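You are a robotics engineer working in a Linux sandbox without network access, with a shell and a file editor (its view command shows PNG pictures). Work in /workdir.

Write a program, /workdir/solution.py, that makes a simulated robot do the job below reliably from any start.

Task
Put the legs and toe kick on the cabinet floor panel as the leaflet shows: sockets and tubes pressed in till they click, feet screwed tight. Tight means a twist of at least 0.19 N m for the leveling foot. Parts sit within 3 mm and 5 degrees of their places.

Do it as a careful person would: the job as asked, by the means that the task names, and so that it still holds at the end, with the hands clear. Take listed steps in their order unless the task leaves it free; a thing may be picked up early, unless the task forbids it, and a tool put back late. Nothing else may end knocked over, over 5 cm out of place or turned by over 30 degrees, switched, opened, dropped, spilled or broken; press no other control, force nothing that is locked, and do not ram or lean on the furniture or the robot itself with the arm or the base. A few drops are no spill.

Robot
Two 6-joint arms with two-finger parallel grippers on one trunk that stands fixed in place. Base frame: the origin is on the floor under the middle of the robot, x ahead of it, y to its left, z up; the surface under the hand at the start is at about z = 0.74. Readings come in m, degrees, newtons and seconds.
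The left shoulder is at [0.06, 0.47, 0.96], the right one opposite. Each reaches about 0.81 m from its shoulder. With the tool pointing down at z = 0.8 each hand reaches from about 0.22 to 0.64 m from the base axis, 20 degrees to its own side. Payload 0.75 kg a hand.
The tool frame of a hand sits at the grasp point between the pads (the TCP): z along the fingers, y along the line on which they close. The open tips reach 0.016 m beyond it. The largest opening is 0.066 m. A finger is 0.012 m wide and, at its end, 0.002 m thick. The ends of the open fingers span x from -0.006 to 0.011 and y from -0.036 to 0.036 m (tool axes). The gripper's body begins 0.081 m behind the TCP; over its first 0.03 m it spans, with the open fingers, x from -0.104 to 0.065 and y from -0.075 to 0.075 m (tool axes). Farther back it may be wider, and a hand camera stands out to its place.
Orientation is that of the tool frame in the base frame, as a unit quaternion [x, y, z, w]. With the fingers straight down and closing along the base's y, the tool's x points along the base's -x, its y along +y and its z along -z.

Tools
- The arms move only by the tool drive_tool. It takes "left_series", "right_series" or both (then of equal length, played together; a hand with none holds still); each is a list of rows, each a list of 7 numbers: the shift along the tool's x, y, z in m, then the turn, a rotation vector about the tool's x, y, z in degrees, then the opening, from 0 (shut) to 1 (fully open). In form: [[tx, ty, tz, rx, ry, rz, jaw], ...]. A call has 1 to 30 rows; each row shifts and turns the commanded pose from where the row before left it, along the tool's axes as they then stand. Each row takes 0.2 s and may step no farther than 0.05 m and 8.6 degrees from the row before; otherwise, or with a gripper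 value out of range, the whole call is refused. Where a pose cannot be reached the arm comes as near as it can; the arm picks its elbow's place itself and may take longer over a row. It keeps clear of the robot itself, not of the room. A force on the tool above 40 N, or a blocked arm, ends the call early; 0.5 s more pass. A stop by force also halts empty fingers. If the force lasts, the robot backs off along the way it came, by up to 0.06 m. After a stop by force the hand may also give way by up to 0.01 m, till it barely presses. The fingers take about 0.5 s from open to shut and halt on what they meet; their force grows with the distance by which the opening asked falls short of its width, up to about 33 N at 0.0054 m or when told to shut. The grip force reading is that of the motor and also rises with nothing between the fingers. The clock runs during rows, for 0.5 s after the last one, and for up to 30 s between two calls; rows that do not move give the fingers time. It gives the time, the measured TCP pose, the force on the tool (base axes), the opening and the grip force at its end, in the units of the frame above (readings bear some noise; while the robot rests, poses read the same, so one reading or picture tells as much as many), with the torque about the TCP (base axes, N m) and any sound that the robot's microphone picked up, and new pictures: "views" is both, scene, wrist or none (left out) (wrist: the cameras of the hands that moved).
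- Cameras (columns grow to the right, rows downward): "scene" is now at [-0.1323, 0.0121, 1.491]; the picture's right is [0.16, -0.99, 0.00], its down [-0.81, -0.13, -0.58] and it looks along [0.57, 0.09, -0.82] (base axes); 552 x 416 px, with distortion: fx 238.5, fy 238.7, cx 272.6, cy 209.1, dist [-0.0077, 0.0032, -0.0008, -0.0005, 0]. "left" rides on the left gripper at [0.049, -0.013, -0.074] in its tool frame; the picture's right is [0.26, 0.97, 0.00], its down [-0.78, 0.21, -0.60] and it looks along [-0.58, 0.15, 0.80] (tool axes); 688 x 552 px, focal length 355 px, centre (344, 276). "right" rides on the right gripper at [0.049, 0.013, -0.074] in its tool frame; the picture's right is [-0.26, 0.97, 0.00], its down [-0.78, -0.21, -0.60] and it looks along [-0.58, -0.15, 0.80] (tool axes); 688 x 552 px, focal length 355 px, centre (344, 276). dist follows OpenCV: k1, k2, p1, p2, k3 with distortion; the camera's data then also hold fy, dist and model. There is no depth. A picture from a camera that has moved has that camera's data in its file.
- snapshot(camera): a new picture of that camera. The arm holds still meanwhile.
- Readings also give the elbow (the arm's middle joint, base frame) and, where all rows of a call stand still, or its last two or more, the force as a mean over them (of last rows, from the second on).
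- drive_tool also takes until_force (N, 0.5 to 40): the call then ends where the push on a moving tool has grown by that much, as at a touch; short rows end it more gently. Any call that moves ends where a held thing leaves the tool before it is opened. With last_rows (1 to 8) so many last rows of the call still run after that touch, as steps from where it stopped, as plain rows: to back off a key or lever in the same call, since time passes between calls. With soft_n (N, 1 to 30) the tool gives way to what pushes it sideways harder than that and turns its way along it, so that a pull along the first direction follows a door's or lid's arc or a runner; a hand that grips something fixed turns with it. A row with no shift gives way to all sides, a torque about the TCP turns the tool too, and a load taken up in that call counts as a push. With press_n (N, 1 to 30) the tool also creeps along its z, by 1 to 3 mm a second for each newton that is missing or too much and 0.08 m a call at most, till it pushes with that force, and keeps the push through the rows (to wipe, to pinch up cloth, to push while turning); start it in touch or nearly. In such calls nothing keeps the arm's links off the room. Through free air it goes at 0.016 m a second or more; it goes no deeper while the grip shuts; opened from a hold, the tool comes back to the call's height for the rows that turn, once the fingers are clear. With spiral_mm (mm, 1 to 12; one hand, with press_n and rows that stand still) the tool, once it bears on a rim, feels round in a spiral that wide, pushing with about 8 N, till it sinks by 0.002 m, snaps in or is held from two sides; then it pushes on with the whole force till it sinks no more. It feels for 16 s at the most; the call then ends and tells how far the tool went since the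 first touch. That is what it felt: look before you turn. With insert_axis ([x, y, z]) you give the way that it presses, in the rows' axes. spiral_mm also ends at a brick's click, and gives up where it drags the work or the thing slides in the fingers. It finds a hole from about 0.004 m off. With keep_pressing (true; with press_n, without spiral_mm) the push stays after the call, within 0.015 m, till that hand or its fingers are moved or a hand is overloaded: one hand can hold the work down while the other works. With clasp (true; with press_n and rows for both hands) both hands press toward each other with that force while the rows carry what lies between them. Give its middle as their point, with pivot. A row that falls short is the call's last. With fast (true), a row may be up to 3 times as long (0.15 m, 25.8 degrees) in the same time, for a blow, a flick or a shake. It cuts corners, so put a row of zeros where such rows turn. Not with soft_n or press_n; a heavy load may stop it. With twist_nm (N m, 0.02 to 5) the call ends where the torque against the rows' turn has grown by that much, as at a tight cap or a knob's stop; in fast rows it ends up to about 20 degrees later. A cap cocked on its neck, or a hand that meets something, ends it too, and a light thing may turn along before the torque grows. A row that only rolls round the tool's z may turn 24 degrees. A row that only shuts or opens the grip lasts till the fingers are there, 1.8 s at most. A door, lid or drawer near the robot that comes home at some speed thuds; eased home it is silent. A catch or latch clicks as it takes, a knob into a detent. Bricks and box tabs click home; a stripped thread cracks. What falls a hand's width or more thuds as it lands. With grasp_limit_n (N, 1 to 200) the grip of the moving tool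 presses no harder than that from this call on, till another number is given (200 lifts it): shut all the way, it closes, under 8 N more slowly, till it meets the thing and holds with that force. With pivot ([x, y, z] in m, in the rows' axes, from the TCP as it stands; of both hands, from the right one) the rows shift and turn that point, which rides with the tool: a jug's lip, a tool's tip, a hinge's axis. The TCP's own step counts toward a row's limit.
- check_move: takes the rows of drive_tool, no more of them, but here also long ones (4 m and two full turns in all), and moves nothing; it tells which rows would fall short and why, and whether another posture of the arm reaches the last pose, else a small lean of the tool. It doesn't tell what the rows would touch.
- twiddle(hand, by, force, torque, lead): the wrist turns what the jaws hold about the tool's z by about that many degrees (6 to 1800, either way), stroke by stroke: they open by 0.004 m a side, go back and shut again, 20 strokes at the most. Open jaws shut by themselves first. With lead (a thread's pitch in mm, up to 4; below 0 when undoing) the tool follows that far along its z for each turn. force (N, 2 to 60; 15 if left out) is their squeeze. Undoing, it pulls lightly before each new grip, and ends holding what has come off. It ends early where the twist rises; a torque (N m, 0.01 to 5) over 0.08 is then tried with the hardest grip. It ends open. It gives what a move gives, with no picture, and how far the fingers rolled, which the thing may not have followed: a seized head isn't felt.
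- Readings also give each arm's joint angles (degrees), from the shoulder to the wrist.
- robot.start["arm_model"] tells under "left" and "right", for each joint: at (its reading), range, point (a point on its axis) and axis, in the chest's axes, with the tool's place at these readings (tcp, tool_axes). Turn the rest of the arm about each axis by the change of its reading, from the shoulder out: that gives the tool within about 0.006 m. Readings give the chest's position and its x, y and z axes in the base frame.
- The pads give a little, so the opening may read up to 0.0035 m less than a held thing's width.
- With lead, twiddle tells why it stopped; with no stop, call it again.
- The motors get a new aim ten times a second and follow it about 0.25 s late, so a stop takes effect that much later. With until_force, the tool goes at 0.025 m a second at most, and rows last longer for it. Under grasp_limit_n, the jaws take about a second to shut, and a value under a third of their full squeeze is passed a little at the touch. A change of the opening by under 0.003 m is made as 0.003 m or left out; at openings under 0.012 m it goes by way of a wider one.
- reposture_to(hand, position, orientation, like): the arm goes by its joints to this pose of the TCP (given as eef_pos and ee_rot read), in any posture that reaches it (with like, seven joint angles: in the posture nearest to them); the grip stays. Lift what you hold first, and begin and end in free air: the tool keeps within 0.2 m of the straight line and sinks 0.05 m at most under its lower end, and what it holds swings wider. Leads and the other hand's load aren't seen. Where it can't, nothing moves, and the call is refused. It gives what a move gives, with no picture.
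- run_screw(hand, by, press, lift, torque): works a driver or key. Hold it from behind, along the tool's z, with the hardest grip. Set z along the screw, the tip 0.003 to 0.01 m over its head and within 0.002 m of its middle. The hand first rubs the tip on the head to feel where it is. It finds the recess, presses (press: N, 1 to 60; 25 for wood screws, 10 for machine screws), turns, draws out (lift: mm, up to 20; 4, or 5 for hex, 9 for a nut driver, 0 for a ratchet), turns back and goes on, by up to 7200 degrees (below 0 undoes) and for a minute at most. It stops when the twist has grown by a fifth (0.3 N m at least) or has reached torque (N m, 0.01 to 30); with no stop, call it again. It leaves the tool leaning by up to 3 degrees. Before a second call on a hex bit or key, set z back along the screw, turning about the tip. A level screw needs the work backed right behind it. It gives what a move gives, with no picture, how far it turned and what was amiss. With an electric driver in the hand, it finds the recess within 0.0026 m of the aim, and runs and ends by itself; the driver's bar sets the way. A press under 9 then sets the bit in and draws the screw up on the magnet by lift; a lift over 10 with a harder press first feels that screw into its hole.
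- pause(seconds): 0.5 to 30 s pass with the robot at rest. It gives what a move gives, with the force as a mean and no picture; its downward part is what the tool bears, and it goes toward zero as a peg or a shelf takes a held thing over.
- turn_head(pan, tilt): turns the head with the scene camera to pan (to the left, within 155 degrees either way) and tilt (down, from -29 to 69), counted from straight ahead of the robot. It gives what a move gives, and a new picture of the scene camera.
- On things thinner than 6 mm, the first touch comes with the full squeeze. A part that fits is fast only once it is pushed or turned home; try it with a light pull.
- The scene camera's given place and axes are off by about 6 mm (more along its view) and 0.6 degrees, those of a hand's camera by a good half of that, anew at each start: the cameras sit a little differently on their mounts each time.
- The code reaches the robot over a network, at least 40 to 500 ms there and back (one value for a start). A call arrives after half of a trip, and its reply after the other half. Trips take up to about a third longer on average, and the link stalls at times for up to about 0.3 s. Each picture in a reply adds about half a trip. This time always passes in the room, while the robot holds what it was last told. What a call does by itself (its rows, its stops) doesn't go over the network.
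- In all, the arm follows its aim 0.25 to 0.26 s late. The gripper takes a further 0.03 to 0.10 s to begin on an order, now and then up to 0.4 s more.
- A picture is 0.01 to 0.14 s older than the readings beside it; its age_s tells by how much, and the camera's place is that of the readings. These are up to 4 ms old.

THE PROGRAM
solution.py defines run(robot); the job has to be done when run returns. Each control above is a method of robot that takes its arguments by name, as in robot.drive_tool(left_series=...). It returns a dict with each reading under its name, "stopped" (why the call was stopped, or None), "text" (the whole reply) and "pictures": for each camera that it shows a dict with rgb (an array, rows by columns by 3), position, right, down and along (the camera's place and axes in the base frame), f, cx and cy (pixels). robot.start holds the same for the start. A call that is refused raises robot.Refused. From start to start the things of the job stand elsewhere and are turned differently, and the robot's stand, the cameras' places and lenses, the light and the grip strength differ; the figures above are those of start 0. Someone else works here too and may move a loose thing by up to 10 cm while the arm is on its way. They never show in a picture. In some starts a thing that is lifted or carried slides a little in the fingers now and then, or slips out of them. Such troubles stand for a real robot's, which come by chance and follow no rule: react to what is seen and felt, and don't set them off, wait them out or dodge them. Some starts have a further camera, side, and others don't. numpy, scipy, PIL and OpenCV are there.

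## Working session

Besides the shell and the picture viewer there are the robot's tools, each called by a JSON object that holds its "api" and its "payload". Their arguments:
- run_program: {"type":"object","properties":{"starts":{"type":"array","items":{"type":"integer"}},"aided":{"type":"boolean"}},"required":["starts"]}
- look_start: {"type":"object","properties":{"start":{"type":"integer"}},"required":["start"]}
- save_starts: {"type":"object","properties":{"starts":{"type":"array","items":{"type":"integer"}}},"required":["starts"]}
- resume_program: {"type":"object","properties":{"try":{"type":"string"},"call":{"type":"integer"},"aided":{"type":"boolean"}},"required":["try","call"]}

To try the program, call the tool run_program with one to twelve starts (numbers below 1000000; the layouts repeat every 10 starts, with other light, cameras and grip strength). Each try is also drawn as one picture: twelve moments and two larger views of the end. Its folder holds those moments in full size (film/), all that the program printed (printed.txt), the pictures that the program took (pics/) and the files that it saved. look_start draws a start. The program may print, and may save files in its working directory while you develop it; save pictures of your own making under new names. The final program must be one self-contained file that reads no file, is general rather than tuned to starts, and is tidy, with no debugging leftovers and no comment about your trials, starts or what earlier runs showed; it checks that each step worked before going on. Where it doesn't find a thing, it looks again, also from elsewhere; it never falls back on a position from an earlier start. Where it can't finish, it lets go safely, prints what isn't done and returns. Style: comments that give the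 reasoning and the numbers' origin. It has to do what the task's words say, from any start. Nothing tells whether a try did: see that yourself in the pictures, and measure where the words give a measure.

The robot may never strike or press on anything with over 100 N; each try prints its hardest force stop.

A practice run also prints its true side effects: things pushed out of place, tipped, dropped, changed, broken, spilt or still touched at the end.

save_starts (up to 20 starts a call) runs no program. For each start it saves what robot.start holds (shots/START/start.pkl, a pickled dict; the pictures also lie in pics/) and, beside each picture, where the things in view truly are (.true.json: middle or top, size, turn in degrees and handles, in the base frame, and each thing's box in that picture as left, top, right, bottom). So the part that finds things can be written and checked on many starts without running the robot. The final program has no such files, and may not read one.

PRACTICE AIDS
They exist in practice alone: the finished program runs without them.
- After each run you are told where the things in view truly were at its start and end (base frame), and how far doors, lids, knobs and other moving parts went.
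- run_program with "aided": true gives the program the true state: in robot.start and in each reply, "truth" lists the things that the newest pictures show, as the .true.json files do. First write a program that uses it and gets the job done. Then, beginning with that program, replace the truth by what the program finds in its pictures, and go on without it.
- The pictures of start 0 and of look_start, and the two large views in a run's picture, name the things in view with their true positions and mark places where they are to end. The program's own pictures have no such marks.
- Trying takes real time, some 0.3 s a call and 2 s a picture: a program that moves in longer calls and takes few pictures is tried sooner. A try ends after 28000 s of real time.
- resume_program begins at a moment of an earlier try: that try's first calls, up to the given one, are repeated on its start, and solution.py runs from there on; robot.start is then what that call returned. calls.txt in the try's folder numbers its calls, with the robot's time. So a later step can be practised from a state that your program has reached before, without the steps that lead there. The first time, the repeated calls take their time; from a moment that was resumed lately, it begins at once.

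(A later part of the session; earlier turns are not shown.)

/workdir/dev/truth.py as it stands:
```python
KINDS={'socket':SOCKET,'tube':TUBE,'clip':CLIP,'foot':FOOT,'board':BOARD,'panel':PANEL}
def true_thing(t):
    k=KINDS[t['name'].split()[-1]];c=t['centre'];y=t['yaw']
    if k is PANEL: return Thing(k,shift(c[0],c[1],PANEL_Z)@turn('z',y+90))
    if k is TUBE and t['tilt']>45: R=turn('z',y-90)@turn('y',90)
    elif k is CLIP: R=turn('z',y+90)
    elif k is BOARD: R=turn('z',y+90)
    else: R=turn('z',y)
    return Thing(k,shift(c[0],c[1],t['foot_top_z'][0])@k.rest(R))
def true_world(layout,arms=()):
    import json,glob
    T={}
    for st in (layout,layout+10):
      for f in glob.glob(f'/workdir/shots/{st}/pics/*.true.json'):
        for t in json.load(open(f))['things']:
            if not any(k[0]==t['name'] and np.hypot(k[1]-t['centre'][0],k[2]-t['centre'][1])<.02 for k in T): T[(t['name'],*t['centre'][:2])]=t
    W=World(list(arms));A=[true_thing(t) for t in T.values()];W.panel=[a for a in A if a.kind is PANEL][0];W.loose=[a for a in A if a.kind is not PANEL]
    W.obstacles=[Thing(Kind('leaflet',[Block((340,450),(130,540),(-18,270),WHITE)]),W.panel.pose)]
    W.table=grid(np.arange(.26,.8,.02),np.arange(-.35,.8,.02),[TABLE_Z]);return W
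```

```bash
cd /workdir; ls -la runs/035_start1008 runs/035_start1008/pics | head -60; cat runs/035_start1008/printed.txt | tail -20; tail -12 runs/035_start1008/calls.txt | cut -c1-260; free -m; dmesg 2>/dev/null | tail -5
```

```text
runs/035_start1008:
total 1540
drwxr-xr-x   4 agent agent    4096 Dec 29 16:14 .
drwxr-xr-x 144 agent agent    4096 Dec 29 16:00 ..
-rw-r--r--   1 agent agent    3791 Jan  1  1970 calls.txt
drwxr-xr-x   2 agent agent    4096 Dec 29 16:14 film
-rw-r--r--   1 agent agent 1423478 Jan  1  1970 film.png
drwxr-xr-x   2 agent agent    4096 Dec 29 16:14 pics
-rw-r--r--   1 agent agent       0 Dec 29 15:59 printed.txt
-rw-r--r--   1 agent agent  128283 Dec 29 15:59 solution.py

runs/035_start1008/pics:
total 25292
drwxr-xr-x 2 agent agent   4096 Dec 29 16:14 .
drwxr-xr-x 4 agent agent   4096 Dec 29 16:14 ..
-rw-r--r-- 1 agent agent    197 Jan  1  1970 000_left.json
-rw-r--r-- 1 agent agent 558304 Jan  1  1970 000_left.png
-rw-r--r-- 1 agent agent    199 Jan  1  1970 000_right.json
-rw-r--r-- 1 agent agent 488421 Jan  1  1970 000_right.png
-rw-r--r-- 1 agent agent    278 Jan  1  1970 000_scene.json
-rw-r--r-- 1 agent agent 364861 Jan  1  1970 000_scene.png
-rw-r--r-- 1 agent agent    278 Jan  1  1970 004_scene.json
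-rw-r--r-- 1 agent agent 361686 Jan  1  1970 004_scene.png
-rw-r--r-- 1 agent agent    195 Jan  1  1970 007_left.json
-rw-r--r-- 1 agent agent 542319 Jan  1  1970 007_left.png
-rw-r--r-- 1 agent agent    196 Jan  1  1970 009_left.json
-rw-r--r-- 1 agent agent 562073 Jan  1  1970 009_left.png
-rw-r--r-- 1 agent agent    198 Jan  1  1970 012_left.json
-rw-r--r-- 1 agent agent 568662 Jan  1  1970 012_left.png
-rw-r--r-- 1 agent agent    201 Jan  1  1970 015_left.json
-rw-r--r-- 1 agent agent 549096 Jan  1  1970 015_left.png
-rw-r--r-- 1 agent agent    200 Jan  1  1970 019_left.json
-rw-r--r-- 1 agent agent 537409 Jan  1  1970 019_left.png
-rw-r--r-- 1 agent agent    198 Jan  1  1970 022_left.json
-rw-r--r-- 1 agent agent 583660 Jan  1  1970 022_left.png
-rw-r--r-- 1 agent agent    198 Jan  1  1970 027_right.json
-rw-r--r-- 1 agent agent 514459 Jan  1  1970 027_right.png
-rw-r--r-- 1 agent agent    201 Jan  1  1970 030_right.json
-rw-r--r-- 1 agent agent 481679 Jan  1  1970 030_right.png
-rw-r--r-- 1 agent agent    198 Jan  1  1970 033_right.json
-rw-r--r-- 1 agent agent 553158 Jan  1  1970 033_right.png
-rw-r--r-- 1 agent agent    197 Jan  1  1970 035_right.json
-rw-r--r-- 1 agent agent 502655 Jan  1  1970 035_right.png
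-rw-r--r-- 1 agent agent    203 Jan  1  1970 038_right.json
-rw-r--r-- 1 agent agent 517270 Jan  1  1970 038_right.png
-rw-r--r-- 1 agent agent    201 Jan  1  1970 040_right.json
-rw-r--r-- 1 agent agent 529987 Jan  1  1970 040_right.png
-rw-r--r-- 1 agent agent    278 Jan  1  1970 043_scene.json
-rw-r--r-- 1 agent agent 360644 Jan  1  1970 043_scene.png
-rw-r--r-- 1 agent agent    198 Jan  1  1970 045_left.json
-rw-r--r-- 1 agent agent 552626 Jan  1  1970 045_left.png
-rw-r--r-- 1 agent agent    199 Jan  1  1970 048_left.json
-rw-r--r-- 1 agent agent 567539 Jan  1  1970 048_left.png
-rw-r--r-- 1 agent agent    197 Jan  1  1970 050_left.json
-rw-r--r-- 1 agent agent 543083 Jan  1  1970 050_left.png
-rw-r--r-- 1 agent agent    198 Jan  1  1970 053_left.json
-rw-r--r-- 1 agent agent 547847 Jan  1  1970 053_left.png
-rw-r--r-- 1 agent agent    198 Jan  1  1970 057_right.json
-rw-r--r-- 1 agent agent 472146 Jan  1  1970 057_right.png
-rw-r--r-- 1 agent agent    197 Jan  1  1970 060_right.json
164 312.8 s drive_tool
165 314.1 s drive_tool
166 315.3 s drive_tool
167 316.7 s drive_tool
168 318.2 s drive_tool
169 319.4 s drive_tool
170 320.6 s drive_tool
171 321.9 s drive_tool
172 323.9 s drive_tool
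173 325.8 s drive_tool
174 326.8 s drive_tool
175 326.9 s snapshot
               total        used        free      shared  buff/cache   available
Mem:            3984         397        3432          13         403        3587
Swap:              0           0           0
```

View /workdir/runs/035_start1008/film.png

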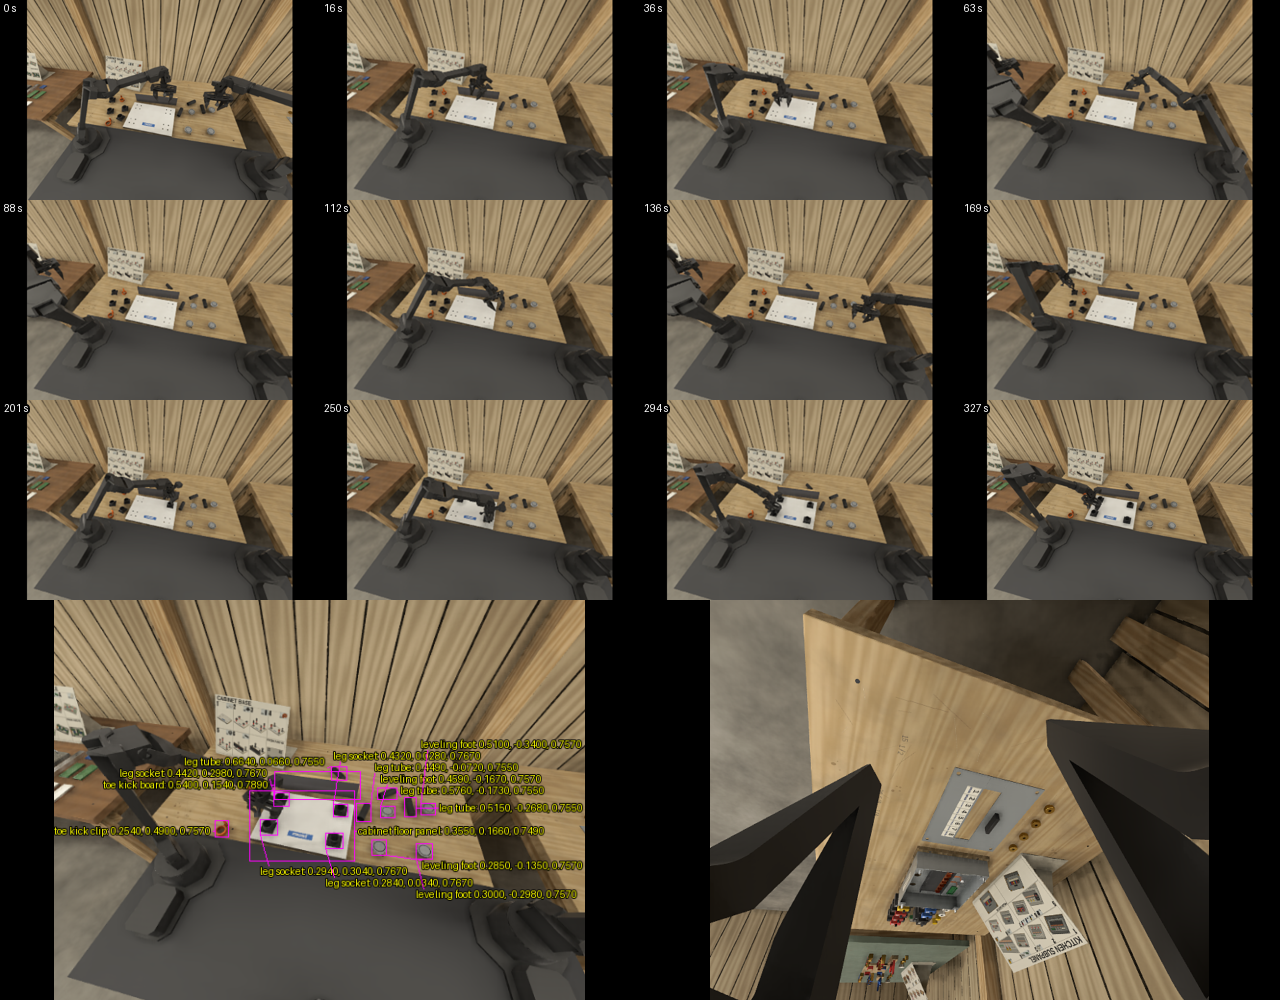

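```bash
cd /workdir && cat tools/rp.py; cat tools/dev.sh; ls -la runs/033_start110 | head -30; ls runs/034_start140 | head -30; ls dev
```

```text
# replay helpers: J=state(run,call); v=view(J,n)
exec(open('/workdir/tools/lib.py').read())
exec(open('/workdir/dev/truth.py').read())
_w=open('/workdir/dev/wrap.py').read();exec(_w[_w.index('def _enc'):_w.index('def checkpoint')])
def mm(T): return (to_step(T)*[1000,1000,1000,1,1,1]).round(1)
_L={}
def log(run):
    if run not in _L: _L[run]={r['N']:(n,k,r) for n,k,r in load(run)}
    return _L[run]
class Fake:
    Refused=KeyError
    def __init__(s,run): s.L=log(run);s.start=s.L[min(s.L)][2];s.n=0
    def snapshot(s,camera): r=s.L[s.n][2];return dict(r,pictures={camera:pic(r,camera)})
def goto(J,n):
    R=J.link.robot;R.n=n
    for k in sorted(R.L):
        if k<=n: J.link.readings.update({a:b for a,b in R.L[k][2].items() if a!='pictures'})
def state(run,n):
    d=sorted(glob.glob(f'/workdir/runs/{run}*'))[0];f=[x for x in sorted(glob.glob(d+'/state*.pk')) if int(x[-7:-3])<=n][-1]
    J=_dec(pickle.load(open(f,'rb')),Link(Fake(run)));J.world.arms=J.arms;J.errors=(Trouble,KeyError);goto(J,n)
    if not hasattr(J.world,'stand'): J.world.stand=World(J.arms).stand;J.world.head=J.head
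    J.__dict__.setdefault('threaded',False)
    for a in J.arms: a.shunned=getattr(a,'shunned',[])
    return J
def view(J,n):
    goto(J,n);c=J.link.robot.L[n][1]['camera'];return J.arms[c=='right'].look()
def truths(run,n):
    t=log(run)[n][2].get('truth',[]);return t['things'] if isinstance(t,dict) else t
class Stop(BaseException): pass
class Tape(Fake):
    def __getattr__(s,name):
        def f(**k):
            if s.n+1 not in s.L or s.n>=s.until: raise Stop('end')
            nm,kk,r=s.L[s.n+1]
            if nm!=name or (name=='snapshot' and kk!=k): raise Stop(f'diverged at {s.n+1}: {nm} {name}')
            s.n+=1;return dict(r,pictures={c:pic(r,c) for c in r.get('pictures',{})})
        return f
    snapshot=property(lambda s:s.__getattr__('snapshot'))
def replay(run,n,until=99999,before=None):
    """from the last checkpoint <= n, the present code runs on the logged replies; returns J and the locals of the frames at the trouble"""
    d=sorted(glob.glob(f'/workdir/runs/{run}*'))[0];n0=[int(x[-7:-3]) for x in sorted(glob.glob(d+'/state*.pk')) if int(x[-7:-3])<=n][-1]
    J=state(run,n0);R=Tape(run);R.n=n0;R.until=until;J.link.robot=R
    if before: before(J)
    try:
        while True:
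            seat=SEATS[J.done]
            if J.advance(seat):
                if seat.kind is not CLIP: J.world.fitted[-1]=replace(seat)
                J.done+=1
    except (Trouble,Stop) as e:
        tb=e.__traceback__;F={}
        while tb: F[tb.tb_frame.f_code.co_name]=tb.tb_frame.f_locals;tb=tb.tb_next
        print('ended at',R.n,repr(e),list(F)[1:]);return J,F
def checkpoint(J): pass
#!/bin/bash
# full program with the dev wrapper; optional: RUN CALL to resume (a fresh start runs in full), and seats to stop at
cd /workdir; cat src/[0-9]*.py dev/truth.py > solution.py
if [ -n "$2" ]; then cat >> solution.py <<EOF
_fresh=run
def run(robot):
    if robot.start['time']<1: return _fresh(robot)
    J=resumed(robot,'$1',$2);J.errors=(Trouble,robot.Refused);stop_at(${3:-15});J.work();J.leave()
EOF
elif [ -n "$1" ]; then echo "SEATS=SEATS[:$1]" >> solution.py; fi
cat dev/wrap.py dev/faults.py dev/relay.py >> solution.py; python3 -m py_compile solution.py
total 111380
drwxr-xr-x   4 agent agent    12288 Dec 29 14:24 .
drwxr-xr-x 144 agent agent     4096 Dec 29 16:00 ..
-rw-r--r--   1 agent agent    24008 Jan  1  1970 calls.txt
-rw-r--r--   1 agent agent    80872 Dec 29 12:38 d0005calib.jpg
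-rw-r--r--   1 agent agent    89471 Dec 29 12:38 d0007calib.jpg
-rw-r--r--   1 agent agent    76790 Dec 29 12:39 d0009calib.jpg
-rw-r--r--   1 agent agent    79520 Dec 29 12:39 d0011calib.jpg
-rw-r--r--   1 agent agent    75612 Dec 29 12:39 d0014calib.jpg
-rw-r--r--   1 agent agent    72157 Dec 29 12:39 d0017calib.jpg
-rw-r--r--   1 agent agent    77978 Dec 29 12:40 d0022calib.jpg
-rw-r--r--   1 agent agent    83829 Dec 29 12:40 d0025calib.jpg
-rw-r--r--   1 agent agent    87517 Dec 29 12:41 d0027calib.jpg
-rw-r--r--   1 agent agent    91852 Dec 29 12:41 d0029calib.jpg
-rw-r--r--   1 agent agent    88111 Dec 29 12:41 d0031calib.jpg
-rw-r--r--   1 agent agent    94859 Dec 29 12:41 d0033calib.jpg
-rw-r--r--   1 agent agent    87690 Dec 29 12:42 d0037identify.jpg
-rw-r--r--   1 agent agent    84275 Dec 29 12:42 d0039identify.jpg
-rw-r--r--   1 agent agent    85971 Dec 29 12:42 d0041identify.jpg
-rw-r--r--   1 agent agent    78623 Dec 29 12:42 d0043identify.jpg
-rw-r--r--   1 agent agent    80032 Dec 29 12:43 d0045identify.jpg
-rw-r--r--   1 agent agent    79342 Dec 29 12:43 d0047identify.jpg
-rw-r--r--   1 agent agent    80626 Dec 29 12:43 d0049identify.jpg
-rw-r--r--   1 agent agent    81465 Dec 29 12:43 d0051identify.jpg
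-rw-r--r--   1 agent agent    80275 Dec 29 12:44 d0053identify.jpg
-rw-r--r--   1 agent agent    83259 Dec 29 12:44 d0056take.jpg
-rw-r--r--   1 agent agent    89445 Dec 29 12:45 d0067identify.jpg
-rw-r--r--   1 agent agent    76055 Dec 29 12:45 d0070take.jpg
-rw-r--r--   1 agent agent    76595 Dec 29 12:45 d0075held.jpg
-rw-r--r--   1 agent agent    73717 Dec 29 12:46 d0077held.jpg
calls.txt
d0005calib.jpg
d0007calib.jpg
d0009calib.jpg
d0011calib.jpg
d0014calib.jpg
d0016calib.jpg
d0020calib.jpg
d0022calib.jpg
d0025calib.jpg
d0027calib.jpg
d0029calib.jpg
d0031calib.jpg
d0035identify.jpg
d0037identify.jpg
d0039identify.jpg
d0041identify.jpg
d0044identify.jpg
d0046identify.jpg
d0048identify.jpg
d0050identify.jpg
d0052identify.jpg
d0055take.jpg
d0061identify.jpg
d0064take.jpg
d0070held.jpg
d0072held.jpg
d0072seat.jpg
d0086part.jpg
d0086seat.jpg
base0.py
drops.py
ex1.py
ex10.py
ex11.py
ex2.py
ex3.py
ex4.py
ex5.py
ex6.py
ex7.py
ex8.py
ex9.py
ex_common.py
faults.py
kin0.py
relay.py
t_drag.py
truth.py
twist.py
wrap.py
```

```bash
cd /workdir && cat src/00_head.py src/30_vision.py
```

```text
"""Fit the legs and the toe kick to a cabinet's floor panel, in the leaflet's order.

The leaflet: press four sockets into the panel and a tube into each till they
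click, slip a clip over each front tube, screw a foot into each tube, and lower
the toe kick so that its pockets take the clips' tongues.

Every thing is modelled as a few blocks and rings, and is found by fitting the
model's edges to pictures. The panel's hole pattern also serves to calibrate the
arms, whose readings are off by degrees. Each part is looked at before it is
taken, in the fingers, and in its seat; a step that has not worked is planned
anew from a fresh look at the table.
"""


# ---------------------------------------------------------------------------
# Seeing: shapes are fitted to the edges in a picture
# ---------------------------------------------------------------------------

GAMMA = 2.2


class View:
    """A picture with the pose of its camera. `hidden` marks the fingers."""

    def __init__(self, picture, pose):
        # Lenses blur the light, not the coded values: edges lie true in the former.
        self.light = cv2.GaussianBlur((picture["rgb"].astype(np.float32) / 255) ** GAMMA, (0, 0), 0.6)
        self.rgb = 255 * self.light ** (1 / GAMMA)
        self.pose = pose
        self.focal = np.array([picture["f"], picture.get("fy", picture["f"])])
        self.centre = np.array([picture["cx"], picture["cy"]]) - 0.5
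        self.lens = picture.get("dist")
        self.hidden = np.zeros(self.rgb.shape[:2], bool)
        self.blurred = lru_cache(lambda blur: cv2.GaussianBlur(self.rgb, (0, 0), blur))

    @property
    def eye(self):
        return self.pose[:3, 3]

    def project(self, points):
        """Pixels of points; those behind or far beside the camera land outside."""
        local = (points - self.eye) @ self.pose[:3, :3]
        xy = local[..., :2] / np.maximum(local[..., 2:], 1e-4)
        if self.lens is not None:
            k1, k2, p1, p2, k3 = self.lens
            x, y = np.clip(xy[..., 0], -2, 2), np.clip(xy[..., 1], -2, 2)
            r = x * x + y * y
            xy = xy * (1 + r * (k1 + r * (k2 + r * k3)))[..., None] + np.stack(
                [2 * p1 * x * y + p2 * (r + 2 * x * x), p1 * (r + 2 * y * y) + 2 * p2 * x * y], -1)
        return xy * self.focal + self.centre

    def shows(self, pixels, border=4):
        height, width = self.hidden.shape
        inside = np.all((pixels > border) & (pixels < [width - 1 - border, height - 1 - border]), -1)
        return inside & ~lookup(self.hidden, pixels)


def lookup(image, pixels):
    u = np.clip(pixels[..., 0] + 0.5, 0, image.shape[1] - 1).astype(int)
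    v = np.clip(pixels[..., 1] + 0.5, 0, image.shape[0] - 1).astype(int)
    return image[v, u]


def cast(eye, rays, things):
    """What unit rays meet first: distance, colour and index of the thing (-1: the table)."""
    depth = np.full(len(rays), np.inf)
    colour, owner = np.tile(np.array(WOOD, float), (len(rays), 1)), np.full(len(rays), -1)
    for index, thing in enumerate(things):
        near = np.nonzero(norm(np.cross(rays, thing.middle - eye)) < thing.kind.radius)[0]
        if not len(near):
            continue
        R = thing.pose[:3, :3]
        local_eye, local_rays = (eye - thing.pose[:3, 3]) @ R, rays[near] @ R
        for solid in thing.kind.solids:
            t, normal, paint = solid.hit(local_eye, local_rays)
            first = t < depth[near]
            # The light comes from above: walls are about 0.6 times as bright as tops.
            shade = 0.6 + 0.4 * np.maximum(normal[first] @ R[2], -0.3)
            depth[near[first]], colour[near[first]], owner[near[first]] = t[first], paint[first] * shade[:, None], index
    return depth, colour, owner


@dataclass
class Edges:
    """Points on the edges that a view should show."""
    points: np.ndarray
    normals: np.ndarray     # across the edge, in the picture
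    change: np.ndarray      # of the colour along the normal
    either: np.ndarray      # where only its size counts, not its sense

    def match(self, changes):
        """Seen changes of the colour (last but one axis: the points), as shares of the expected ones."""
        return np.where(self.either, 0.8 * norm(changes), np.sum(changes * unit(self.change), -1)) / norm(self.change)

    @property
    def trust(self):
        """Faint edges, as between two black faces, come and go with the light."""
        return np.clip(norm(self.change) / 130, 0, 1) ** 1.5


def expected_edges(view, things, others=(), spacing=3.0):
    """The visible edges of `things`, about `spacing` pixels apart."""
    pieces = []
    for thing in things:
        eye = apply(inv(thing.pose), view.eye[None])[0]
        step = spacing * norm(thing.middle - view.eye) / view.focal[0]
        pieces += [(apply(thing.pose, points), along @ thing.pose[:3, :3].T)
                   for solid in thing.kind.solids for points, along in solid.edges(eye, step)]
    points, along = map(np.concatenate, zip(*pieces))
    keep = view.shows(view.project(points))
    points, along = points[keep], along[keep]
    rays, reach = unit(points - view.eye), norm(points - view.eye)
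    across = unit(np.cross(rays, along)) * 0.8 / view.focal[0]
    depth, colour, owner = cast(view.eye, unit(np.concatenate([rays, rays + across, rays - across])), [*things, *others])
    depth, colour, owner = depth.reshape(3, -1), colour.reshape(3, -1, 3), owner.reshape(3, -1)
    pixels = view.project(points)
    tangents = unit(view.project(points + 1e-4 * along) - pixels)
    normals = tangents[:, ::-1] * [1, -1]
    normals *= np.sign(np.sum(normals * (view.project(points + across * reach[:, None]) - pixels), 1))[:, None]
    # Close under a thing, its shadow takes about half of the table's light.
    colour *= np.where(owner < 0, np.clip(0.55 + (points[:, 2] - TABLE_Z) / 0.05, 0.55, 1), 1)[..., None]
    change = colour[1] - colour[2]
    # Two faces of one colour differ by their light alone, which the hand's shadow may even out.
    plain = (owner[1] == owner[2]) & (norm(unit(colour[1]) - unit(colour[2])) < 1e-3)
    change[plain] = unit(change[plain]) * np.minimum(norm(change[plain]), 55)[:, None]
    # Orange and grey may be lighter or darker than the wood behind them. And short
    # of the table's edge there is the robot's stand, which is as dark as the parts.
    orange, grey = ((angle(colour[1:], np.array(paint)) < 0.01).any(0) for paint in (ORANGE, GREY))
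    ground = view.eye[0] + rays[:, 0] * (TABLE_Z - view.eye[2]) / np.minimum(rays[:, 2], -0.01)
    either = (owner[1:] < 0).any(0) & (orange | grey | (ground < TABLE_EDGE))
    change[either] = unit(change[either]) * np.where(orange[either], 130, 80)[:, None]
    keep = (depth[0] > reach - 0.0004) & (norm(change) > 20) & (norm(np.cross(rays, along)) > 0.25)
    # A block's hidden and seen edges may coincide in the picture: keep one of them.
    keep[keep] &= np.isin(np.arange(keep.sum()), np.unique(np.round(pixels[keep]), axis=0, return_index=True)[1])
    return Edges(points[keep], normals[keep], change[keep], either[keep])


def find_edges(view, edges, scale):
    """For each point, how far along its normal the picture has such an edge (NaN: none)."""
    if not len(edges.points):
        return np.zeros(0)
    offsets = span(2 * scale + 2, 0.5)
    pixels = view.project(edges.points)[:, None] + offsets[:, None] * edges.normals[:, None]
    sideways = edges.normals[:, None, ::-1] * [1, -1]
    light = sum(cv2.remap(view.light, (pixels + k * sideways).astype(np.float32), None, cv2.INTER_LINEAR,
                          borderMode=cv2.BORDER_REPLICATE) for k in (-1.2, 0, 1.2)) / 3

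    def rise(profile):
        """Over 2 pixels."""
        return edges.match(np.swapaxes(profile[:, 4:] - profile[:, :-4], 0, 1)).T

    steep, strength, offsets = rise(light), rise(255 * light ** (1 / GAMMA))[:, 1:-1], offsets[3:-3]
    left, mid, right = steep[:, :-2], steep[:, 1:-1], steep[:, 2:]
    peak = (mid > left) & (mid >= right) & (strength > 0.1) & ~lookup(view.hidden, pixels[:, 3:-3])
    merit = peak * np.minimum(strength, 0.6) * np.exp(-0.5 * (offsets / scale) ** 2)
    best = np.arange(len(merit)), merit.argmax(1)
    fine = 0.25 * (left[best] - right[best]) / np.minimum(left[best] - 2 * mid[best] + right[best], -1e-12)
    return np.where(merit[best] > 0, offsets[best[1]] + fine, np.nan)


@dataclass
class Fit:
    move: np.ndarray        # takes the things to where they are seen
    found: float            # edge points that the pictures confirm, weighed by their trust
    sought: float

    @property
    def share(self):
        return self.found / max(self.sought, 1)

    @property
    def merit(self):
        return self.found - 0.7 * (self.sought - self.found)


def fit(views, things, others, frame, sigma, scales=(4, 2, 1.2), start=np.eye(4)):
    """Move `things` as one body so that their edges meet those in the views.

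    `sigma` tells how far they may be off along and about the axes of `frame`;
    `scales` are the search widths of the rounds, in pixels."""
    sigma = np.asarray(sigma, float)
    step = to_step(inv(frame) @ start @ frame)
    for scale in scales:
        here = frame @ from_step(step)
        moved = [thing.moved(here @ inv(frame)) for thing in things]
        slopes, gaps, trusts = [], [], []
        for view in views:
            edges = expected_edges(view, moved, others)
            pixels = view.project(edges.points)
            pull = np.stack([np.sum((view.project(edges.points + 1e-5 * axis) - pixels) * edges.normals, 1)
                             for axis in frame[:3, :3].T], 1) / 1e-5
            lever = (edges.points - here[:3, 3]) @ frame[:3, :3]
            slopes.append(np.hstack([pull, np.radians(np.cross(lever, pull))]))
            gaps.append(find_edges(view, edges, scale))
            trusts.append(edges.trust)
        gap, trust = np.concatenate(gaps), np.concatenate(trusts)
        seen = ~np.isnan(gap)
        J, gap = np.concatenate(slopes)[seen] * sigma, gap[seen]
        change = np.zeros(6)
        for width in np.array([2, 1, 0.6, 0.4, 0.4]) * scale:
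            # Neighbouring points err together, so each counts as good to a pixel only.
            weight = trust[seen] * (1 + ((gap - J @ change) / width) ** 2) ** -2 / max(1, scale / 2) ** 2
            information = J.T @ (J * weight[:, None]) + np.eye(6)
            change = np.linalg.solve(information, J.T @ (gap * weight) - step / sigma)
        step = step + change * sigma
    return Fit(frame @ from_step(step) @ inv(frame), trust[seen] @ (np.abs(gap - J @ change) < scale * 0.8), trust.sum())


def best_moves(view, things, others, moves, blur, count):
    """Those of many small moves that lay the things' edges best on the picture's, and how well."""
    edges = expected_edges(view, things, others, spacing=2 * blur)
    if not len(edges.points):
        return moves[:1], [0.0]
    smooth = view.blurred(blur)
    pixels = view.project(apply(moves, edges.points))
    step = blur * edges.normals
    rise = edges.match(lookup(smooth, pixels + step) - lookup(smooth, pixels - step))
    merit = (np.clip(rise, -0.4, 0.4) - 0.12) * view.shows(pixels) @ edges.trust
    chosen = []
    for index in np.argsort(-merit)[:300]:
        if all(norm(pixels[index] - pixels[other]).mean() > 2 * blur for other in chosen):
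            chosen.append(index)
        if len(chosen) == count:
            break
    return moves[chosen], merit[chosen]


def search(views, things, others, frame, sigma, steps, blur=3.0, count=3):
    """Like fit, from the best of many steps of `frame` in the first view."""
    moves, _ = best_moves(views[0], things, others, frame @ from_step(steps) @ inv(frame), blur, count)
    return max((fit(views, things, others, frame, sigma, (2 * blur, blur, 2, 1.2), move) for move in moves),
               key=lambda result: result.merit)
```

```bash
cd /workdir && cat src/40_arm.py | sed -n 1,110p; cat tools/lib.py; ls -la runs/03[34]*/log.pk; sed -n 1,60p dev/wrap.py
```

```text
# ---------------------------------------------------------------------------
# Moving an arm
# ---------------------------------------------------------------------------

OPEN = 0.066
TIP = 0.016             # the fingertips' reach beyond the TCP
BACK_OFF = 0.06         # a hand looks at a part from this far before it takes it
PAD_X = 0.003           # the middle of the pads along the tool's x
# A finger's sections in the tool's frame, from pictures: z, least and most x, thickness (mm).
FINGER = np.array([(16, -1, 7, 2), (0, -6, 13, 7), (-30, -16, 23, 19), (-48, -21, 31, 22),
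                   (-62, -21, 27, 25), (-81, -16, 20, 28)]) * MM

# The servos, fitted to their commands, readings and forces. Friction keeps a joint
# PLAY degrees short of its command, and LOADED_PLAY more at a full lever, where it
# also sinks by SAG. It pushes with STIFFNESS N m for each degree that it is held back.
PLAY = np.array([0.17, 0.1, 0.22, 0.1, 0.08, 0.25])
LOADED_PLAY = np.array([0, 0.4, 0.2, 0, 0.05, 0])
SAG = np.array([0, 0.75, 0.45, 0.5, 0.55, 0])
STIFFNESS = np.array([1.0, 3.8, 3.7, 0.75, 1.4, 0.47])

# How well one picture of the panel fixes the camera (m, degrees).
SIGHTING_SPREAD = np.array([0.0004] * 3 + [0.07] * 3)


def finger_corners(gap, sections=FINGER):
    """Indexed by finger, section and corner."""
    return np.array([[[(x, side * (gap / 2 + y), z) for x in (low, high) for y in (0, thickness)]
                      for z, low, high, thickness in sections] for side in (-1, 1)])


class Link:
    """The robot, with its newest readings and what it has heard."""

    def __init__(self, robot):
        self.robot = robot
        self.readings = dict(robot.start)
        self.heard = ""

    def call(self, control, **arguments):
        reply = getattr(self.robot, control)(**arguments)
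        self.readings.update(reply)
        self.heard += f" {reply.get('heard', '')}"
        return reply


class Arm(Kinematics):
    def __init__(self, side, link):
        super().__init__(side, link.readings)
        self.link = link
        self.opening = OPEN
        self.shunned = []       # postures in which the present step has gone wrong
        self.load = None        # the held thing, posed in the tool's frame
        self.rebase(self.read_pose(link.readings))

    def rebase(self, aim):
        self.aim = aim              # the commanded pose, as the robot reckons it
        self.play = np.zeros(6)     # where each joint stands within its friction band
        self.checks = 0             # free moves that have confirmed the aim since

    def band(self, q):
        return PLAY + LOADED_PLAY * np.abs(self.levers(q))

    def qualms(self, q):
        """A cost for postures like the shunned ones, so that a step is tried anew in another way."""
        return sum(4 * np.exp(-(norm(np.nan_to_num(q - other)) / 25) ** 2) for other in self.shunned)

    def confirm_aim(self):
        """After a stop or a press the robot's aim is known only roughly; in free air the readings tell it."""
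        self.checks += 1
        q = self.q
        told = self.links(q - SAG * self.levers(q) + self.play)[2]
        self.aim = self.aim @ from_step(to_step(inv(self.aim) @ told) * max(1 / self.checks, 0.25))

    @property
    def here(self):
        return self.tool_at(self.link.readings)

    @property
    def q(self):
        q = self.solve(self.read_pose(self.link.readings))
        return q if np.isfinite(q).all() else self.read_joints(self.link.readings)

    @property
    def gap(self):
        return self.link.readings[self.side + "_finger_gap"]

    @property
    def force(self):
        return np.array(self.link.readings[self.side + "_ft_force"])

    @property
    def holds(self):
        """The pads give, so the gap reads up to 3.5 mm under the load's width."""
        return self.load is not None and -0.006 < self.gap - self.load.kind.width < 0.003

    @property
    def held(self):
        return self.load.moved(self.here)

    def command(self, joints, rest=1, **options):
        """Play a series of commanded joint angles. Returns why it stopped early, or None."""
        aims = np.concatenate([[self.aim], self.links(np.reshape(joints, (-1, 6)))[2]])
        aims = np.concatenate([aims, np.repeat(aims[-1:], rest, 0)])
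        commanded = self.solve(aims)
        for change, band in zip(np.nan_to_num(np.diff(commanded, axis=0)), np.nan_to_num(self.band(commanded[1:]))):
            self.play = np.clip(self.play + change, -band, band)
        rows = [[*map(float, step), self.opening / OPEN] for step in np.round(to_step(inv(aims[:-1]) @ aims[1:]), 7) + 0.0]
        for first in range(0, len(rows), 30):
import glob,pickle,sys,time
sys.path.insert(0,'/workdir/tools')
for _f in sorted(glob.glob('/workdir/src/[0-8]*.py')): exec(compile(open(_f).read(),_f,'exec'))
from mont import mont
np.set_printoptions(precision=4,suppress=True,linewidth=200)
def draw(view,things,others=(),zoom=1,box=None,spacing=3):
    im=np.clip(view.rgb[...,::-1],0,255).astype(np.uint8).copy()
    im=(255*(im/255.)**.75).astype(np.uint8)
    im[view.hidden]=im[view.hidden]*.8+[40,0,0]
    e=expected_edges(view,things,others,spacing) if things else None
    if box=='auto':
        u=view.project(e.points);c=(u.min(0)+u.max(0))/2;r=np.ptp(u,axis=0).max()/2+12;box=[int(max(0,c[0]-r)),int(max(0,c[1]-r)),int(c[0]+r),int(c[1]+r)];zoom=zoom/(2*r)
    box=box or [0,0,im.shape[1],im.shape[0]]
    im=cv2.resize(im[box[1]:box[3],box[0]:box[2]],None,fx=zoom,fy=zoom,interpolation=cv2.INTER_CUBIC)
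    if e is not None:
      g=find_edges(view,e,1.2)
      for u,k in zip(view.project(e.points),g):
        cv2.circle(im,tuple(((u-box[:2]+.5)*zoom*16-8).astype(int)),16 if zoom>1.5 else 10,(0,255,0) if abs(k)<.8 else (0,0,255),-1,cv2.LINE_AA,4)
    return im
def dims(make,x0,obs,sigma,iters=6,free=None,scales=(3,2,1.5,1.2,1.2,1.2)):
    """obs: list of [views, pose, others]; fits dims x (mm) and the poses jointly"""
    x=np.array(x0,float);n=len(x)
    for it in range(iters):
        A=np.eye(n)*.05;b=np.zeros(n);sc=scales[min(it,len(scales)-1)];tot=[0,0];K=make(x);Ks=[make(x+np.eye(n)[k]*1e-3) for k in range(n)]
        for o in obs:
            th=Thing(K,o[1]);f=fit(o[0],[th],o[2],at(th.pose),sigma,(sc,));o[1]=f.move@o[1];th=Thing(K,o[1]);Js=[];gs=[];tot[0]+=f.found;tot[1]+=f.sought
            for v in o[0]:
                e=expected_edges(v,[th],o[2]);g=find_edges(v,e,sc);ok=~np.isnan(g)
                if not ok.any(): continue
                eye=apply(inv(th.pose),v.eye[None])[0];step=3*norm(th.middle-v.eye)/v.focal[0]
                allp=lambda K:apply(th.pose,np.concatenate([p for s in K.solids for p,a in s.edges(eye,step)]))
                P0=allp(K)
                from scipy.spatial import cKDTree
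                idx=cKDTree(P0).query(e.points)[1];u=v.project(e.points);cols=[]
                for Kk in Ks:
                    P=allp(Kk);cols.append(np.sum((v.project(P[idx])-u)*e.normals,1)/1e-3 if len(P)==len(P0) else np.zeros(len(u)))
                for k in range(6):
                    d=np.eye(6)[k]*sigma[k]*1e-3;cols.append(np.sum((v.project(apply(at(th.pose)@from_step(d)@inv(at(th.pose)),e.points))-u)*e.normals,1)/1e-3)
                Js.append(np.stack(cols,1)[ok]);gs.append(g[ok])
            J=np.concatenate(Js);g=np.concatenate(gs);w=(1+(g/sc)**2)**-2
            H=J.T@(J*w[:,None]);H[n:,n:]+=np.eye(6);r=J.T@(g*w);S=H[:n,n:]@inv(H[n:,n:])
            A+=H[:n,:n]-S@H[n:,:n];b+=r[:n]-S@r[n:]
        x+=np.linalg.solve(A,b)
    print('dims',x.round(2),'sd',np.sqrt(np.diag(inv(A))).round(2),'share %.2f'%(tot[0]/tot[1]));return x
def load(run):
    run=run if '/' in str(run) else sorted(glob.glob(f'/workdir/runs/{run}*'))[0]
    L=[]
    for name in sorted(glob.glob(run+'/log*.pk')):
      f=open(name,'rb')
      while True:
        try: L.append(pickle.load(f))
        except EOFError: break
    return L
def pic(r,c): return dict(r['pictures'][c],rgb=cv2.imdecode(r['pictures'][c]['rgb'],1))
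def scatter(x,y,title='',size=(480,360),line=False,im=None,lim=None,col=(200,0,0)):
    if im is None: im=np.full((size[1],size[0],3),255,np.uint8)
    x0,x1,y0,y1=lim or (np.nanmin(x),np.nanmax(x),np.nanmin(y),np.nanmax(y));p=lambda a,b:(int(20+(a-x0)/(x1-x0+1e-12)*(size[0]-40)),int(size[1]-20-(b-y0)/(y1-y0+1e-12)*(size[1]-50)))
    cv2.line(im,p(x0,0),p(x1,0),(200,)*3);cv2.line(im,p(0,y0),p(0,y1),(200,)*3)
    for a,b in zip(x,y):
        if np.isfinite(a+b): cv2.circle(im,p(a,b),2,col,-1)
    cv2.putText(im,f'{title} x {x0:.3g}..{x1:.3g} y {y0:.3g}..{y1:.3g}',(5,15),0,.5,0,1);return im


# ---- dev wrapper: logs every call ----
import pickle as _pk, traceback as _tb, time as _time, glob as _glob, io as _io
np.set_printoptions(precision=4,suppress=True,linewidth=200)
_OUT=open('out.txt','w');_N=[0];_T=[0.]
def P(*a): print(f'[{_N[0]} {_T[0]:.0f}s]',*a,file=_OUT,flush=True)
def mm(T): return (to_step(T)*[1000,1000,1000,1,1,1]).round(1)
def save(v,things,others=(),tag=''):
    im=(255*(np.clip(v.rgb[...,::-1],0,255)/255.)**.7).astype(np.uint8).copy();im[v.hidden]=im[v.hidden]*.85+[25,0,0]
    if things:
        e=expected_edges(v,things,others,5);g=find_edges(v,e,1.2)
        for u,k in zip(v.project(e.points),g): cv2.circle(im,tuple((u*16).astype(int)),14,(0,255,0) if abs(k)<1.2 else (0,0,255),-1,cv2.LINE_AA,4)
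    cv2.putText(im,f'{_N[0]} {tag}',(5,20),0,.7,(0,255,255),2);cv2.imwrite(f'd{_N[0]:04d}{tag}.jpg',im)
_JOB=[None]
def trace(*w):
    if len(w)>4 and isinstance(w[2],View):
        tag,name,v,th,f=w[:5];th=th if isinstance(th,list) else [th];F=w[5] if len(w)>5 else shift(*th[0].middle);J=_JOB[0]
        others=[t for t in J.world.known() if not any(t is x or (t.kind is x.kind and norm(t.middle-x.middle)<.012) for x in th)]+[a.held for a in J.arms if a.load and tag!='held']
        save(v,[t.moved(f.move) for t in th],others,tag);P(tag,name,'share %.2f n %d'%(f.share,f.found),mm(inv(F)@f.move@F),*w[6:])
    else: P(*w)
    if w[0]=='TROUBLE':
        _TR[0]+=1
        if _TR[0]>=MAX_TROUBLE: raise RuntimeError('too many troubles')
_TR=[0];MAX_TROUBLE=14
def stop_at(n):
    global SEATS
    SEATS=SEATS[:n]
class _Pk(_pk.Pickler):
    def persistent_id(s,o):
        if isinstance(o,Kind) and globals().get(o.name.upper()) is o: return o.name.upper()
        if isinstance(o,Link): return 'link'
        if isinstance(o,(Job,World,Thing,Kind,Block,Ring,Arm)): return None
def _enc(o):
    if isinstance(o,Kind) and globals().get(o.name.upper()) is o: return ('@g',o.name.upper())
    if isinstance(o,Link): return ('@link',)
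    if type(o).__name__ in('Job','World','Thing','Kind','Block','Ring','Arm'): return ('@o',type(o).__name__,{k:_enc(v) for k,v in vars(o).items() if not(isinstance(o,World) and k=='arms') and not(isinstance(o,Job) and k=='errors')})
    if isinstance(o,list): return [_enc(x) for x in o]
    if isinstance(o,dict): return ('@d',[[_enc(k),_enc(v)] for k,v in o.items()])
    return o
def _dec(o,link):
    if isinstance(o,list): return [_dec(x,link) for x in o]
    if isinstance(o,tuple) and len(o) and isinstance(o[0],str):
        if o[0]=='@g': return globals()[o[1]]
        if o[0]=='@link': return link
        if o[0]=='@d': return {_dec(k,link):_dec(v,link) for k,v in o[1]}
        if o[0]=='@o': x=object.__new__(globals()[o[1]]);vars(x).update({k:_dec(v,link) for k,v in o[2].items()});o[1]=='Kind' and x.__post_init__();return x
    return o
def checkpoint(J): _pk.dump(_enc(J),open(f'state{_N[0]:04d}.pk','wb'));P('checkpoint')
def resumed(robot,run,call):
    d=sorted(_glob.glob(f'/workdir/runs/{run}*'))[0];link=Link(robot);J=_dec(_pk.load(open(f'{d}/state{call:04d}.pk','rb')),link);_JOB[0]=J;_N[0]=call;J.world.arms=J.arms
    link.readings.update(robot.start)
    for n,k,r in _calls(d,call): link.readings.update({a:b for a,b in r.items() if a!='pictures'})
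    return J
def _calls(d,call):
    for name in sorted(_glob.glob(d+'/log*.pk')):
      f=open(name,'rb')
      while True:
        try: n,k,r=_pk.load(f)
        except EOFError: breakls: cannot access 'runs/03[34]*/log.pk': No such file or directory
```

```bash
cd /workdir && cat src/75_rig.py; sed -n 1,68p src/50_world.py
```

```text
# ---------------------------------------------------------------------------
# Getting about and looking round
# ---------------------------------------------------------------------------

KIT = {SOCKET: 4, TUBE: 4, CLIP: 2, FOOT: 4}


def viewpoints(world, arm, target, distances, azimuths=range(0, 360, 20), elevations=range(35, 90, 10)):
    """Postures in which the hand's camera has the target just above the fingers, with the hand
    over the tallest part. Returns them with their cameras' distances and elevations."""
    azimuth, elevation, roll, distance = grid(azimuths, elevations, range(0, 360, 30), distances).T
    camera = (shift(*target) @ turn("z", azimuth) @ turn("y", 90 + elevation) @ shift(z=-distance)
              @ turn("z", roll) @ turn("x", -14))
    T = camera @ inv(arm.camera())
    q = arm.joints(T)
    good = ((arm.slack(q) > 5) & (arm.qualms(q) < 1) & (table_room(T, OPEN) > 0.115)
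            & (T[:, 2, 2] < -0.2) & (T[:, 0, 3] > TABLE_EDGE))
    good[good] = world.room(arm, q[good]) > 0.015 if good.any() else False
    return q[good], distance[good], elevation[good]


def check(stopped):
    if stopped:
        raise Trouble(stopped)


class Rig:
    def __init__(self, robot):
        self.link = Link(robot)
        self.arms = [Arm(side, self.link) for side in ("left", "right")]
        self.world = World(self.arms)

    @staticmethod
    def parking(arm):
        """Folded, high, and swung outward so that the head sees the whole table."""
        return np.array([55 * np.sign(arm.shoulder[1]), -25, 105, 0, 90, 0])

    def park(self, arm):
        if np.abs(arm.q - self.parking(arm)).max() > 5:
            self.travel(arm, self.parking(arm), alone=False)

    def travel(self, arm, q, alone=True):
        """Unless it holds something, the other arm gets out of the way first."""
        for other in self.arms:
            if alone and other is not arm and not other.load:
                self.park(other)
        way = self.world.path(arm, q) if arm.slack(q) > -3 else None
        if way is None:
            raise Trouble(f"the {arm.side} arm has no free way")
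        check(arm.move(way))
        arm.confirm_aim()

    def get_bearings(self):
        """Find panel, table and board with the head, and then the arms' errors by the panel."""
        world = self.world
        for arm in self.arms:
            # Nothing is known yet, so each hand rises and draws back before it swings.
            q = self.parking(arm)
            check(arm.move([[arm.q[0], *q[1:]], q]))
        for pan, tilt in ((12, 50), (25, 55), (0, 45), (-20, 50)):
            picture = self.link.call("turn_head", pan=pan, tilt=tilt)["pictures"]["scene"]
            view = View(picture, camera_pose(picture))
            pose = find_panel(view, [])
            if pose is not None:
                world.panel = Thing(PANEL, level(pose, PANEL_Z))
                world.head = view.pose = world.panel.pose @ inv(pose) @ view.pose
                find_room(view, world)
                board = find_board(view, world)
                if board:
                    world.loose = [board]
                    break
        else:
            raise Trouble("the panel and the board are not in sight")
        for arm in self.arms:
            self.calibrate(arm)

    def calibrate(self, arm):
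        """Sight the panel in postures that differ as much as they can."""
        world, sightings = self.world, []
        postures, distances, _ = viewpoints(world, arm, world.panel.middle, (0.26, 0.32, 0.4, 0.48))
        merit = np.exp(-distances / 0.3 - (postures[:, 3] / 130) ** 2 - (postures[:, 5] / 300) ** 2)
        novelty = np.full(len(postures), 150.0)
        pans = grid([0], [0], [0], span(8, 1), span(8, 1), span(7.5, 2.5))
        for _ in range(14 if len(postures) else 0):
            q = postures[np.argmax(merit * novelty)]
            novelty = np.minimum(novelty, norm((postures - q) * [2, 1, 1, 1, 1, 0.6]))
            if world.path(arm, q) is None:
                continue
            self.travel(arm, q)
            view = arm.look()
            seen = search([view], [world.panel], world.loose, view.pose, [0.015] * 3 + [5] * 3, pans, 4, 4)
            trace("calib", arm.side, view, world.panel, seen, view.pose, q.round())
            if seen.share > 0.6:
                sightings.append((dict(self.link.readings), inv(seen.move) @ view.pose))
                arm.calibrate(sightings)
                trace("errors", arm.errors[:6].round(1), arm.errors[15:18] * 1000)
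                if len(sightings) == 6:
                    return
        if len(sightings) < 4:
            raise Trouble(f"the {arm.side} hand's camera does not see the panel well")

    def head_view(self):
        return View(self.link.call("snapshot", camera="scene")["pictures"]["scene"], self.world.head)

    def look_at(self, target, arm=None, **limits):
        """A near view of the target, or None: from this arm, or else the one that gets it most easily."""
        options = []
        for looker in [arm] if arm else self.arms:
            postures, distances, elevations = viewpoints(self.world, looker, target, (0.2, 0.26, 0.34), **limits)
            if len(postures):
                eyes = (looker.tool(postures) @ looker.camera())[:, :3, 3]
                sight_lines = np.linspace(eyes, target + 0.06 * unit(eyes - target), 30, axis=1)
                free = clearance(sight_lines, 0.012, self.world.known()) > 0
                costs = distances / 0.03 + np.abs(elevations - 55) / 15 + np.abs(postures - looker.q).max(1) / 50
                options += [(cost, looker, q) for cost, q in zip(costs[free], postures[free])]
        for _, looker, q in sorted(options, key=lambda option: option[0])[:8]:
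            if self.world.path(looker, q) is not None:
                self.travel(looker, q)
                return looker.look()
        return None

    def missing(self):
        """The kinds of which a part is neither fitted nor known to lie somewhere."""
        parts = self.world.fitted + self.world.loose + [arm.load for arm in self.arms if arm.load]
        return [kind for kind, count in KIT.items() if sum(part.kind is kind for part in parts) < count]

    def survey(self):
        """Bring the world up to date: the head shows where things are, a hand's camera what they are."""
        world = self.world
        for arm in self.arms:
            self.park(arm)
        view = self.head_view()
        self.forget_moved(view)
        clues = spots(oddities(view, world, world.known()), 0.3)
        # What the head can't see lies behind the board; after that the whole table is swept.
        behind = [point for board in world.lying(BOARD) for point in
                  apply(board.pose, grid([0.08 * np.sign(board.pose[0, 0])], [0, -0.13, 0.13], [PART_HEIGHT]))]
        sweep = MAP[::40, ::40][(world.top & IN_REACH)[::40, ::40]] + PART_HEIGHT * UP
        for targets in (clues, behind, sweep):
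            # One arm's side first, so that the arms take turns only once.
            for target in sorted(targets, key=lambda point: (point[1] < world.panel.middle[1], -world.inset(point))):
                if self.missing() and (targets is not clues or all(norm(target - part.middle) > 0.035 for part in world.loose)):
                    self.name_parts(self.look_at(target))

    def forget_moved(self, view):
        """Drop from the world what the head's view shows not to be there; find the panel and the board anew."""
        world = self.world
        pose = find_panel(view, world.fitted)
        if pose is not None and np.abs(to_step(inv(world.panel.pose) @ pose) * [1, 1, 0, 0, 0, 0.004]).max() > 0.005:
            world.panel.pose = level(pose, PANEL_Z)
        board = find_board(view, world)
        if board and world.lying(BOARD):
            world.lying(BOARD)[0].pose = board.pose
        elif board and all(part.kind is not BOARD for part in world.fitted):
            world.loose.append(board)
        big = world.assembly + world.lying(BOARD)
        odd = oddities(view, world, big)
        for part in list(world.loose):
            cells = np.nonzero(norm(MAP[..., :2] - part.middle[:2]) < 0.016)
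            in_sight = clearance(np.linspace(MAP[cells] + 0.03 * UP, view.eye, 200).reshape(-1, 3), 0, big) > 0
            if part.kind is not BOARD and in_sight and odd[cells].mean() < 0.3:
                trace("forgotten", part.kind.name, part.middle)
                world.loose.remove(part)

    def name_parts(self, view):
        """Add the parts that this view shows near and whole."""
        world, tried = self.world, []
        while view and self.missing():
            near = [spot for spot in spots(oddities(view, world, world.known())) if norm(spot - view.eye) < 0.37
                    and all(norm(spot - other) > 0.03 for other in tried)
                    and view.shows(view.project(spot + grid([-0.035, 0.035], [-0.035, 0.035], [0]))).all()]
            if not near:
                break
            tried.append(min(near, key=lambda spot: norm(spot - view.eye)))
            part = identify(view, world, tried[-1], KIT, [] if world.table is None else self.missing())
            if part and part.kind in self.missing():
                world.loose.append(part)


# ---------------------------------------------------------------------------
# What stands where, and ways between the things
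# ---------------------------------------------------------------------------

AMPLE = 0.016           # more room than this is as good as any


class Trouble(Exception):
    """A step did not go as planned."""


@lru_cache
def hand_points(gap):
    """Points on a hand (tool's frame), and the room that each needs."""
    z = np.array([16, 11, 5, -2, -10, -20, -30, -40, -50, -65]) * MM
    sections = np.stack([np.interp(-z, -FINGER[:, 0], column) for column in FINGER.T], 1)
    corners = finger_corners(gap, sections)
    fingers = np.concatenate([corners, (corners[:, :, :2] + corners[:, :, 2:]) / 2], 2).reshape(-1, 3)
    rail = grid([-22, 0, 22], span(75, 25), [-81, -111])
    camera = grid([42, 63], [-25, 0, 25], [-72, -98])
    bracket = grid([-102, -78, -52], [-27, 0, 27], [-83, -108, -133])
    body = np.concatenate([rail, camera, bracket]) * MM
    wrist = np.outer([-0.135, -0.165, -0.2], UP)
    return (np.concatenate([fingers, body, wrist]),
            np.concatenate([0.001 + 0.05 * (TIP - fingers[:, 2]), [0.008] * len(body), [0.055] * len(wrist)]))


def clearance(points, radii, things):
    """The least room between each set of balls and the things, up to AMPLE."""
    flat, radii = points.reshape(-1, 3), np.broadcast_to(radii, points.shape[:-1]).ravel()
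    room = np.full(len(flat), AMPLE)
    lows, highs = np.ascontiguousarray(flat.T) - (radii + AMPLE), np.ascontiguousarray(flat.T) + (radii + AMPLE)
    least, most = lows.min(1), highs.max(1)
    for thing in things:
        corners = apply(thing.pose, thing.kind.corners)
        low, high = corners.min(0), corners.max(0)
        if np.all(least < high) and np.all(most > low):
            near = np.nonzero(np.all((lows < high[:, None]) & (highs > low[:, None]), 0))[0]
            local = apply(inv(thing.pose), flat[near])
            for solid in thing.kind.bulk:
                room[near] = np.minimum(room[near], solid.distance(local) - radii[near])
    return room.reshape(points.shape[:-1]).min(-1)


def hand_room(T, gap, things):
    """The least spare room round a hand at each of the poses T."""
    points, needs = hand_points(round(gap, 3))
    return clearance(apply(T, points), needs, things)


def table_room(T, gap):
    points, needs = hand_points(round(gap, 3))
    return (T[..., 2, :3] @ points.T - needs).min(-1) + T[..., 2, 3] - TABLE_Z


HAND_BULK = Kind("hand", [Block((-104, 65), (-75, 75), (-240, -70), BLACK), Block((-21, 31), (-55, 55), (-70, 16), BLACK)])
FOREARM_BULK = Kind("forearm", [Ring(110, (-50, 300), BLACK)])


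def bulk(arm):
    """An arm as a thing that is in the way of the other one, or of the head's view."""
    return [Thing(HAND_BULK, arm.here), Thing(FOREARM_BULK, arm.links(arm.q)[0])]


class World:
    def __init__(self, arms):
```

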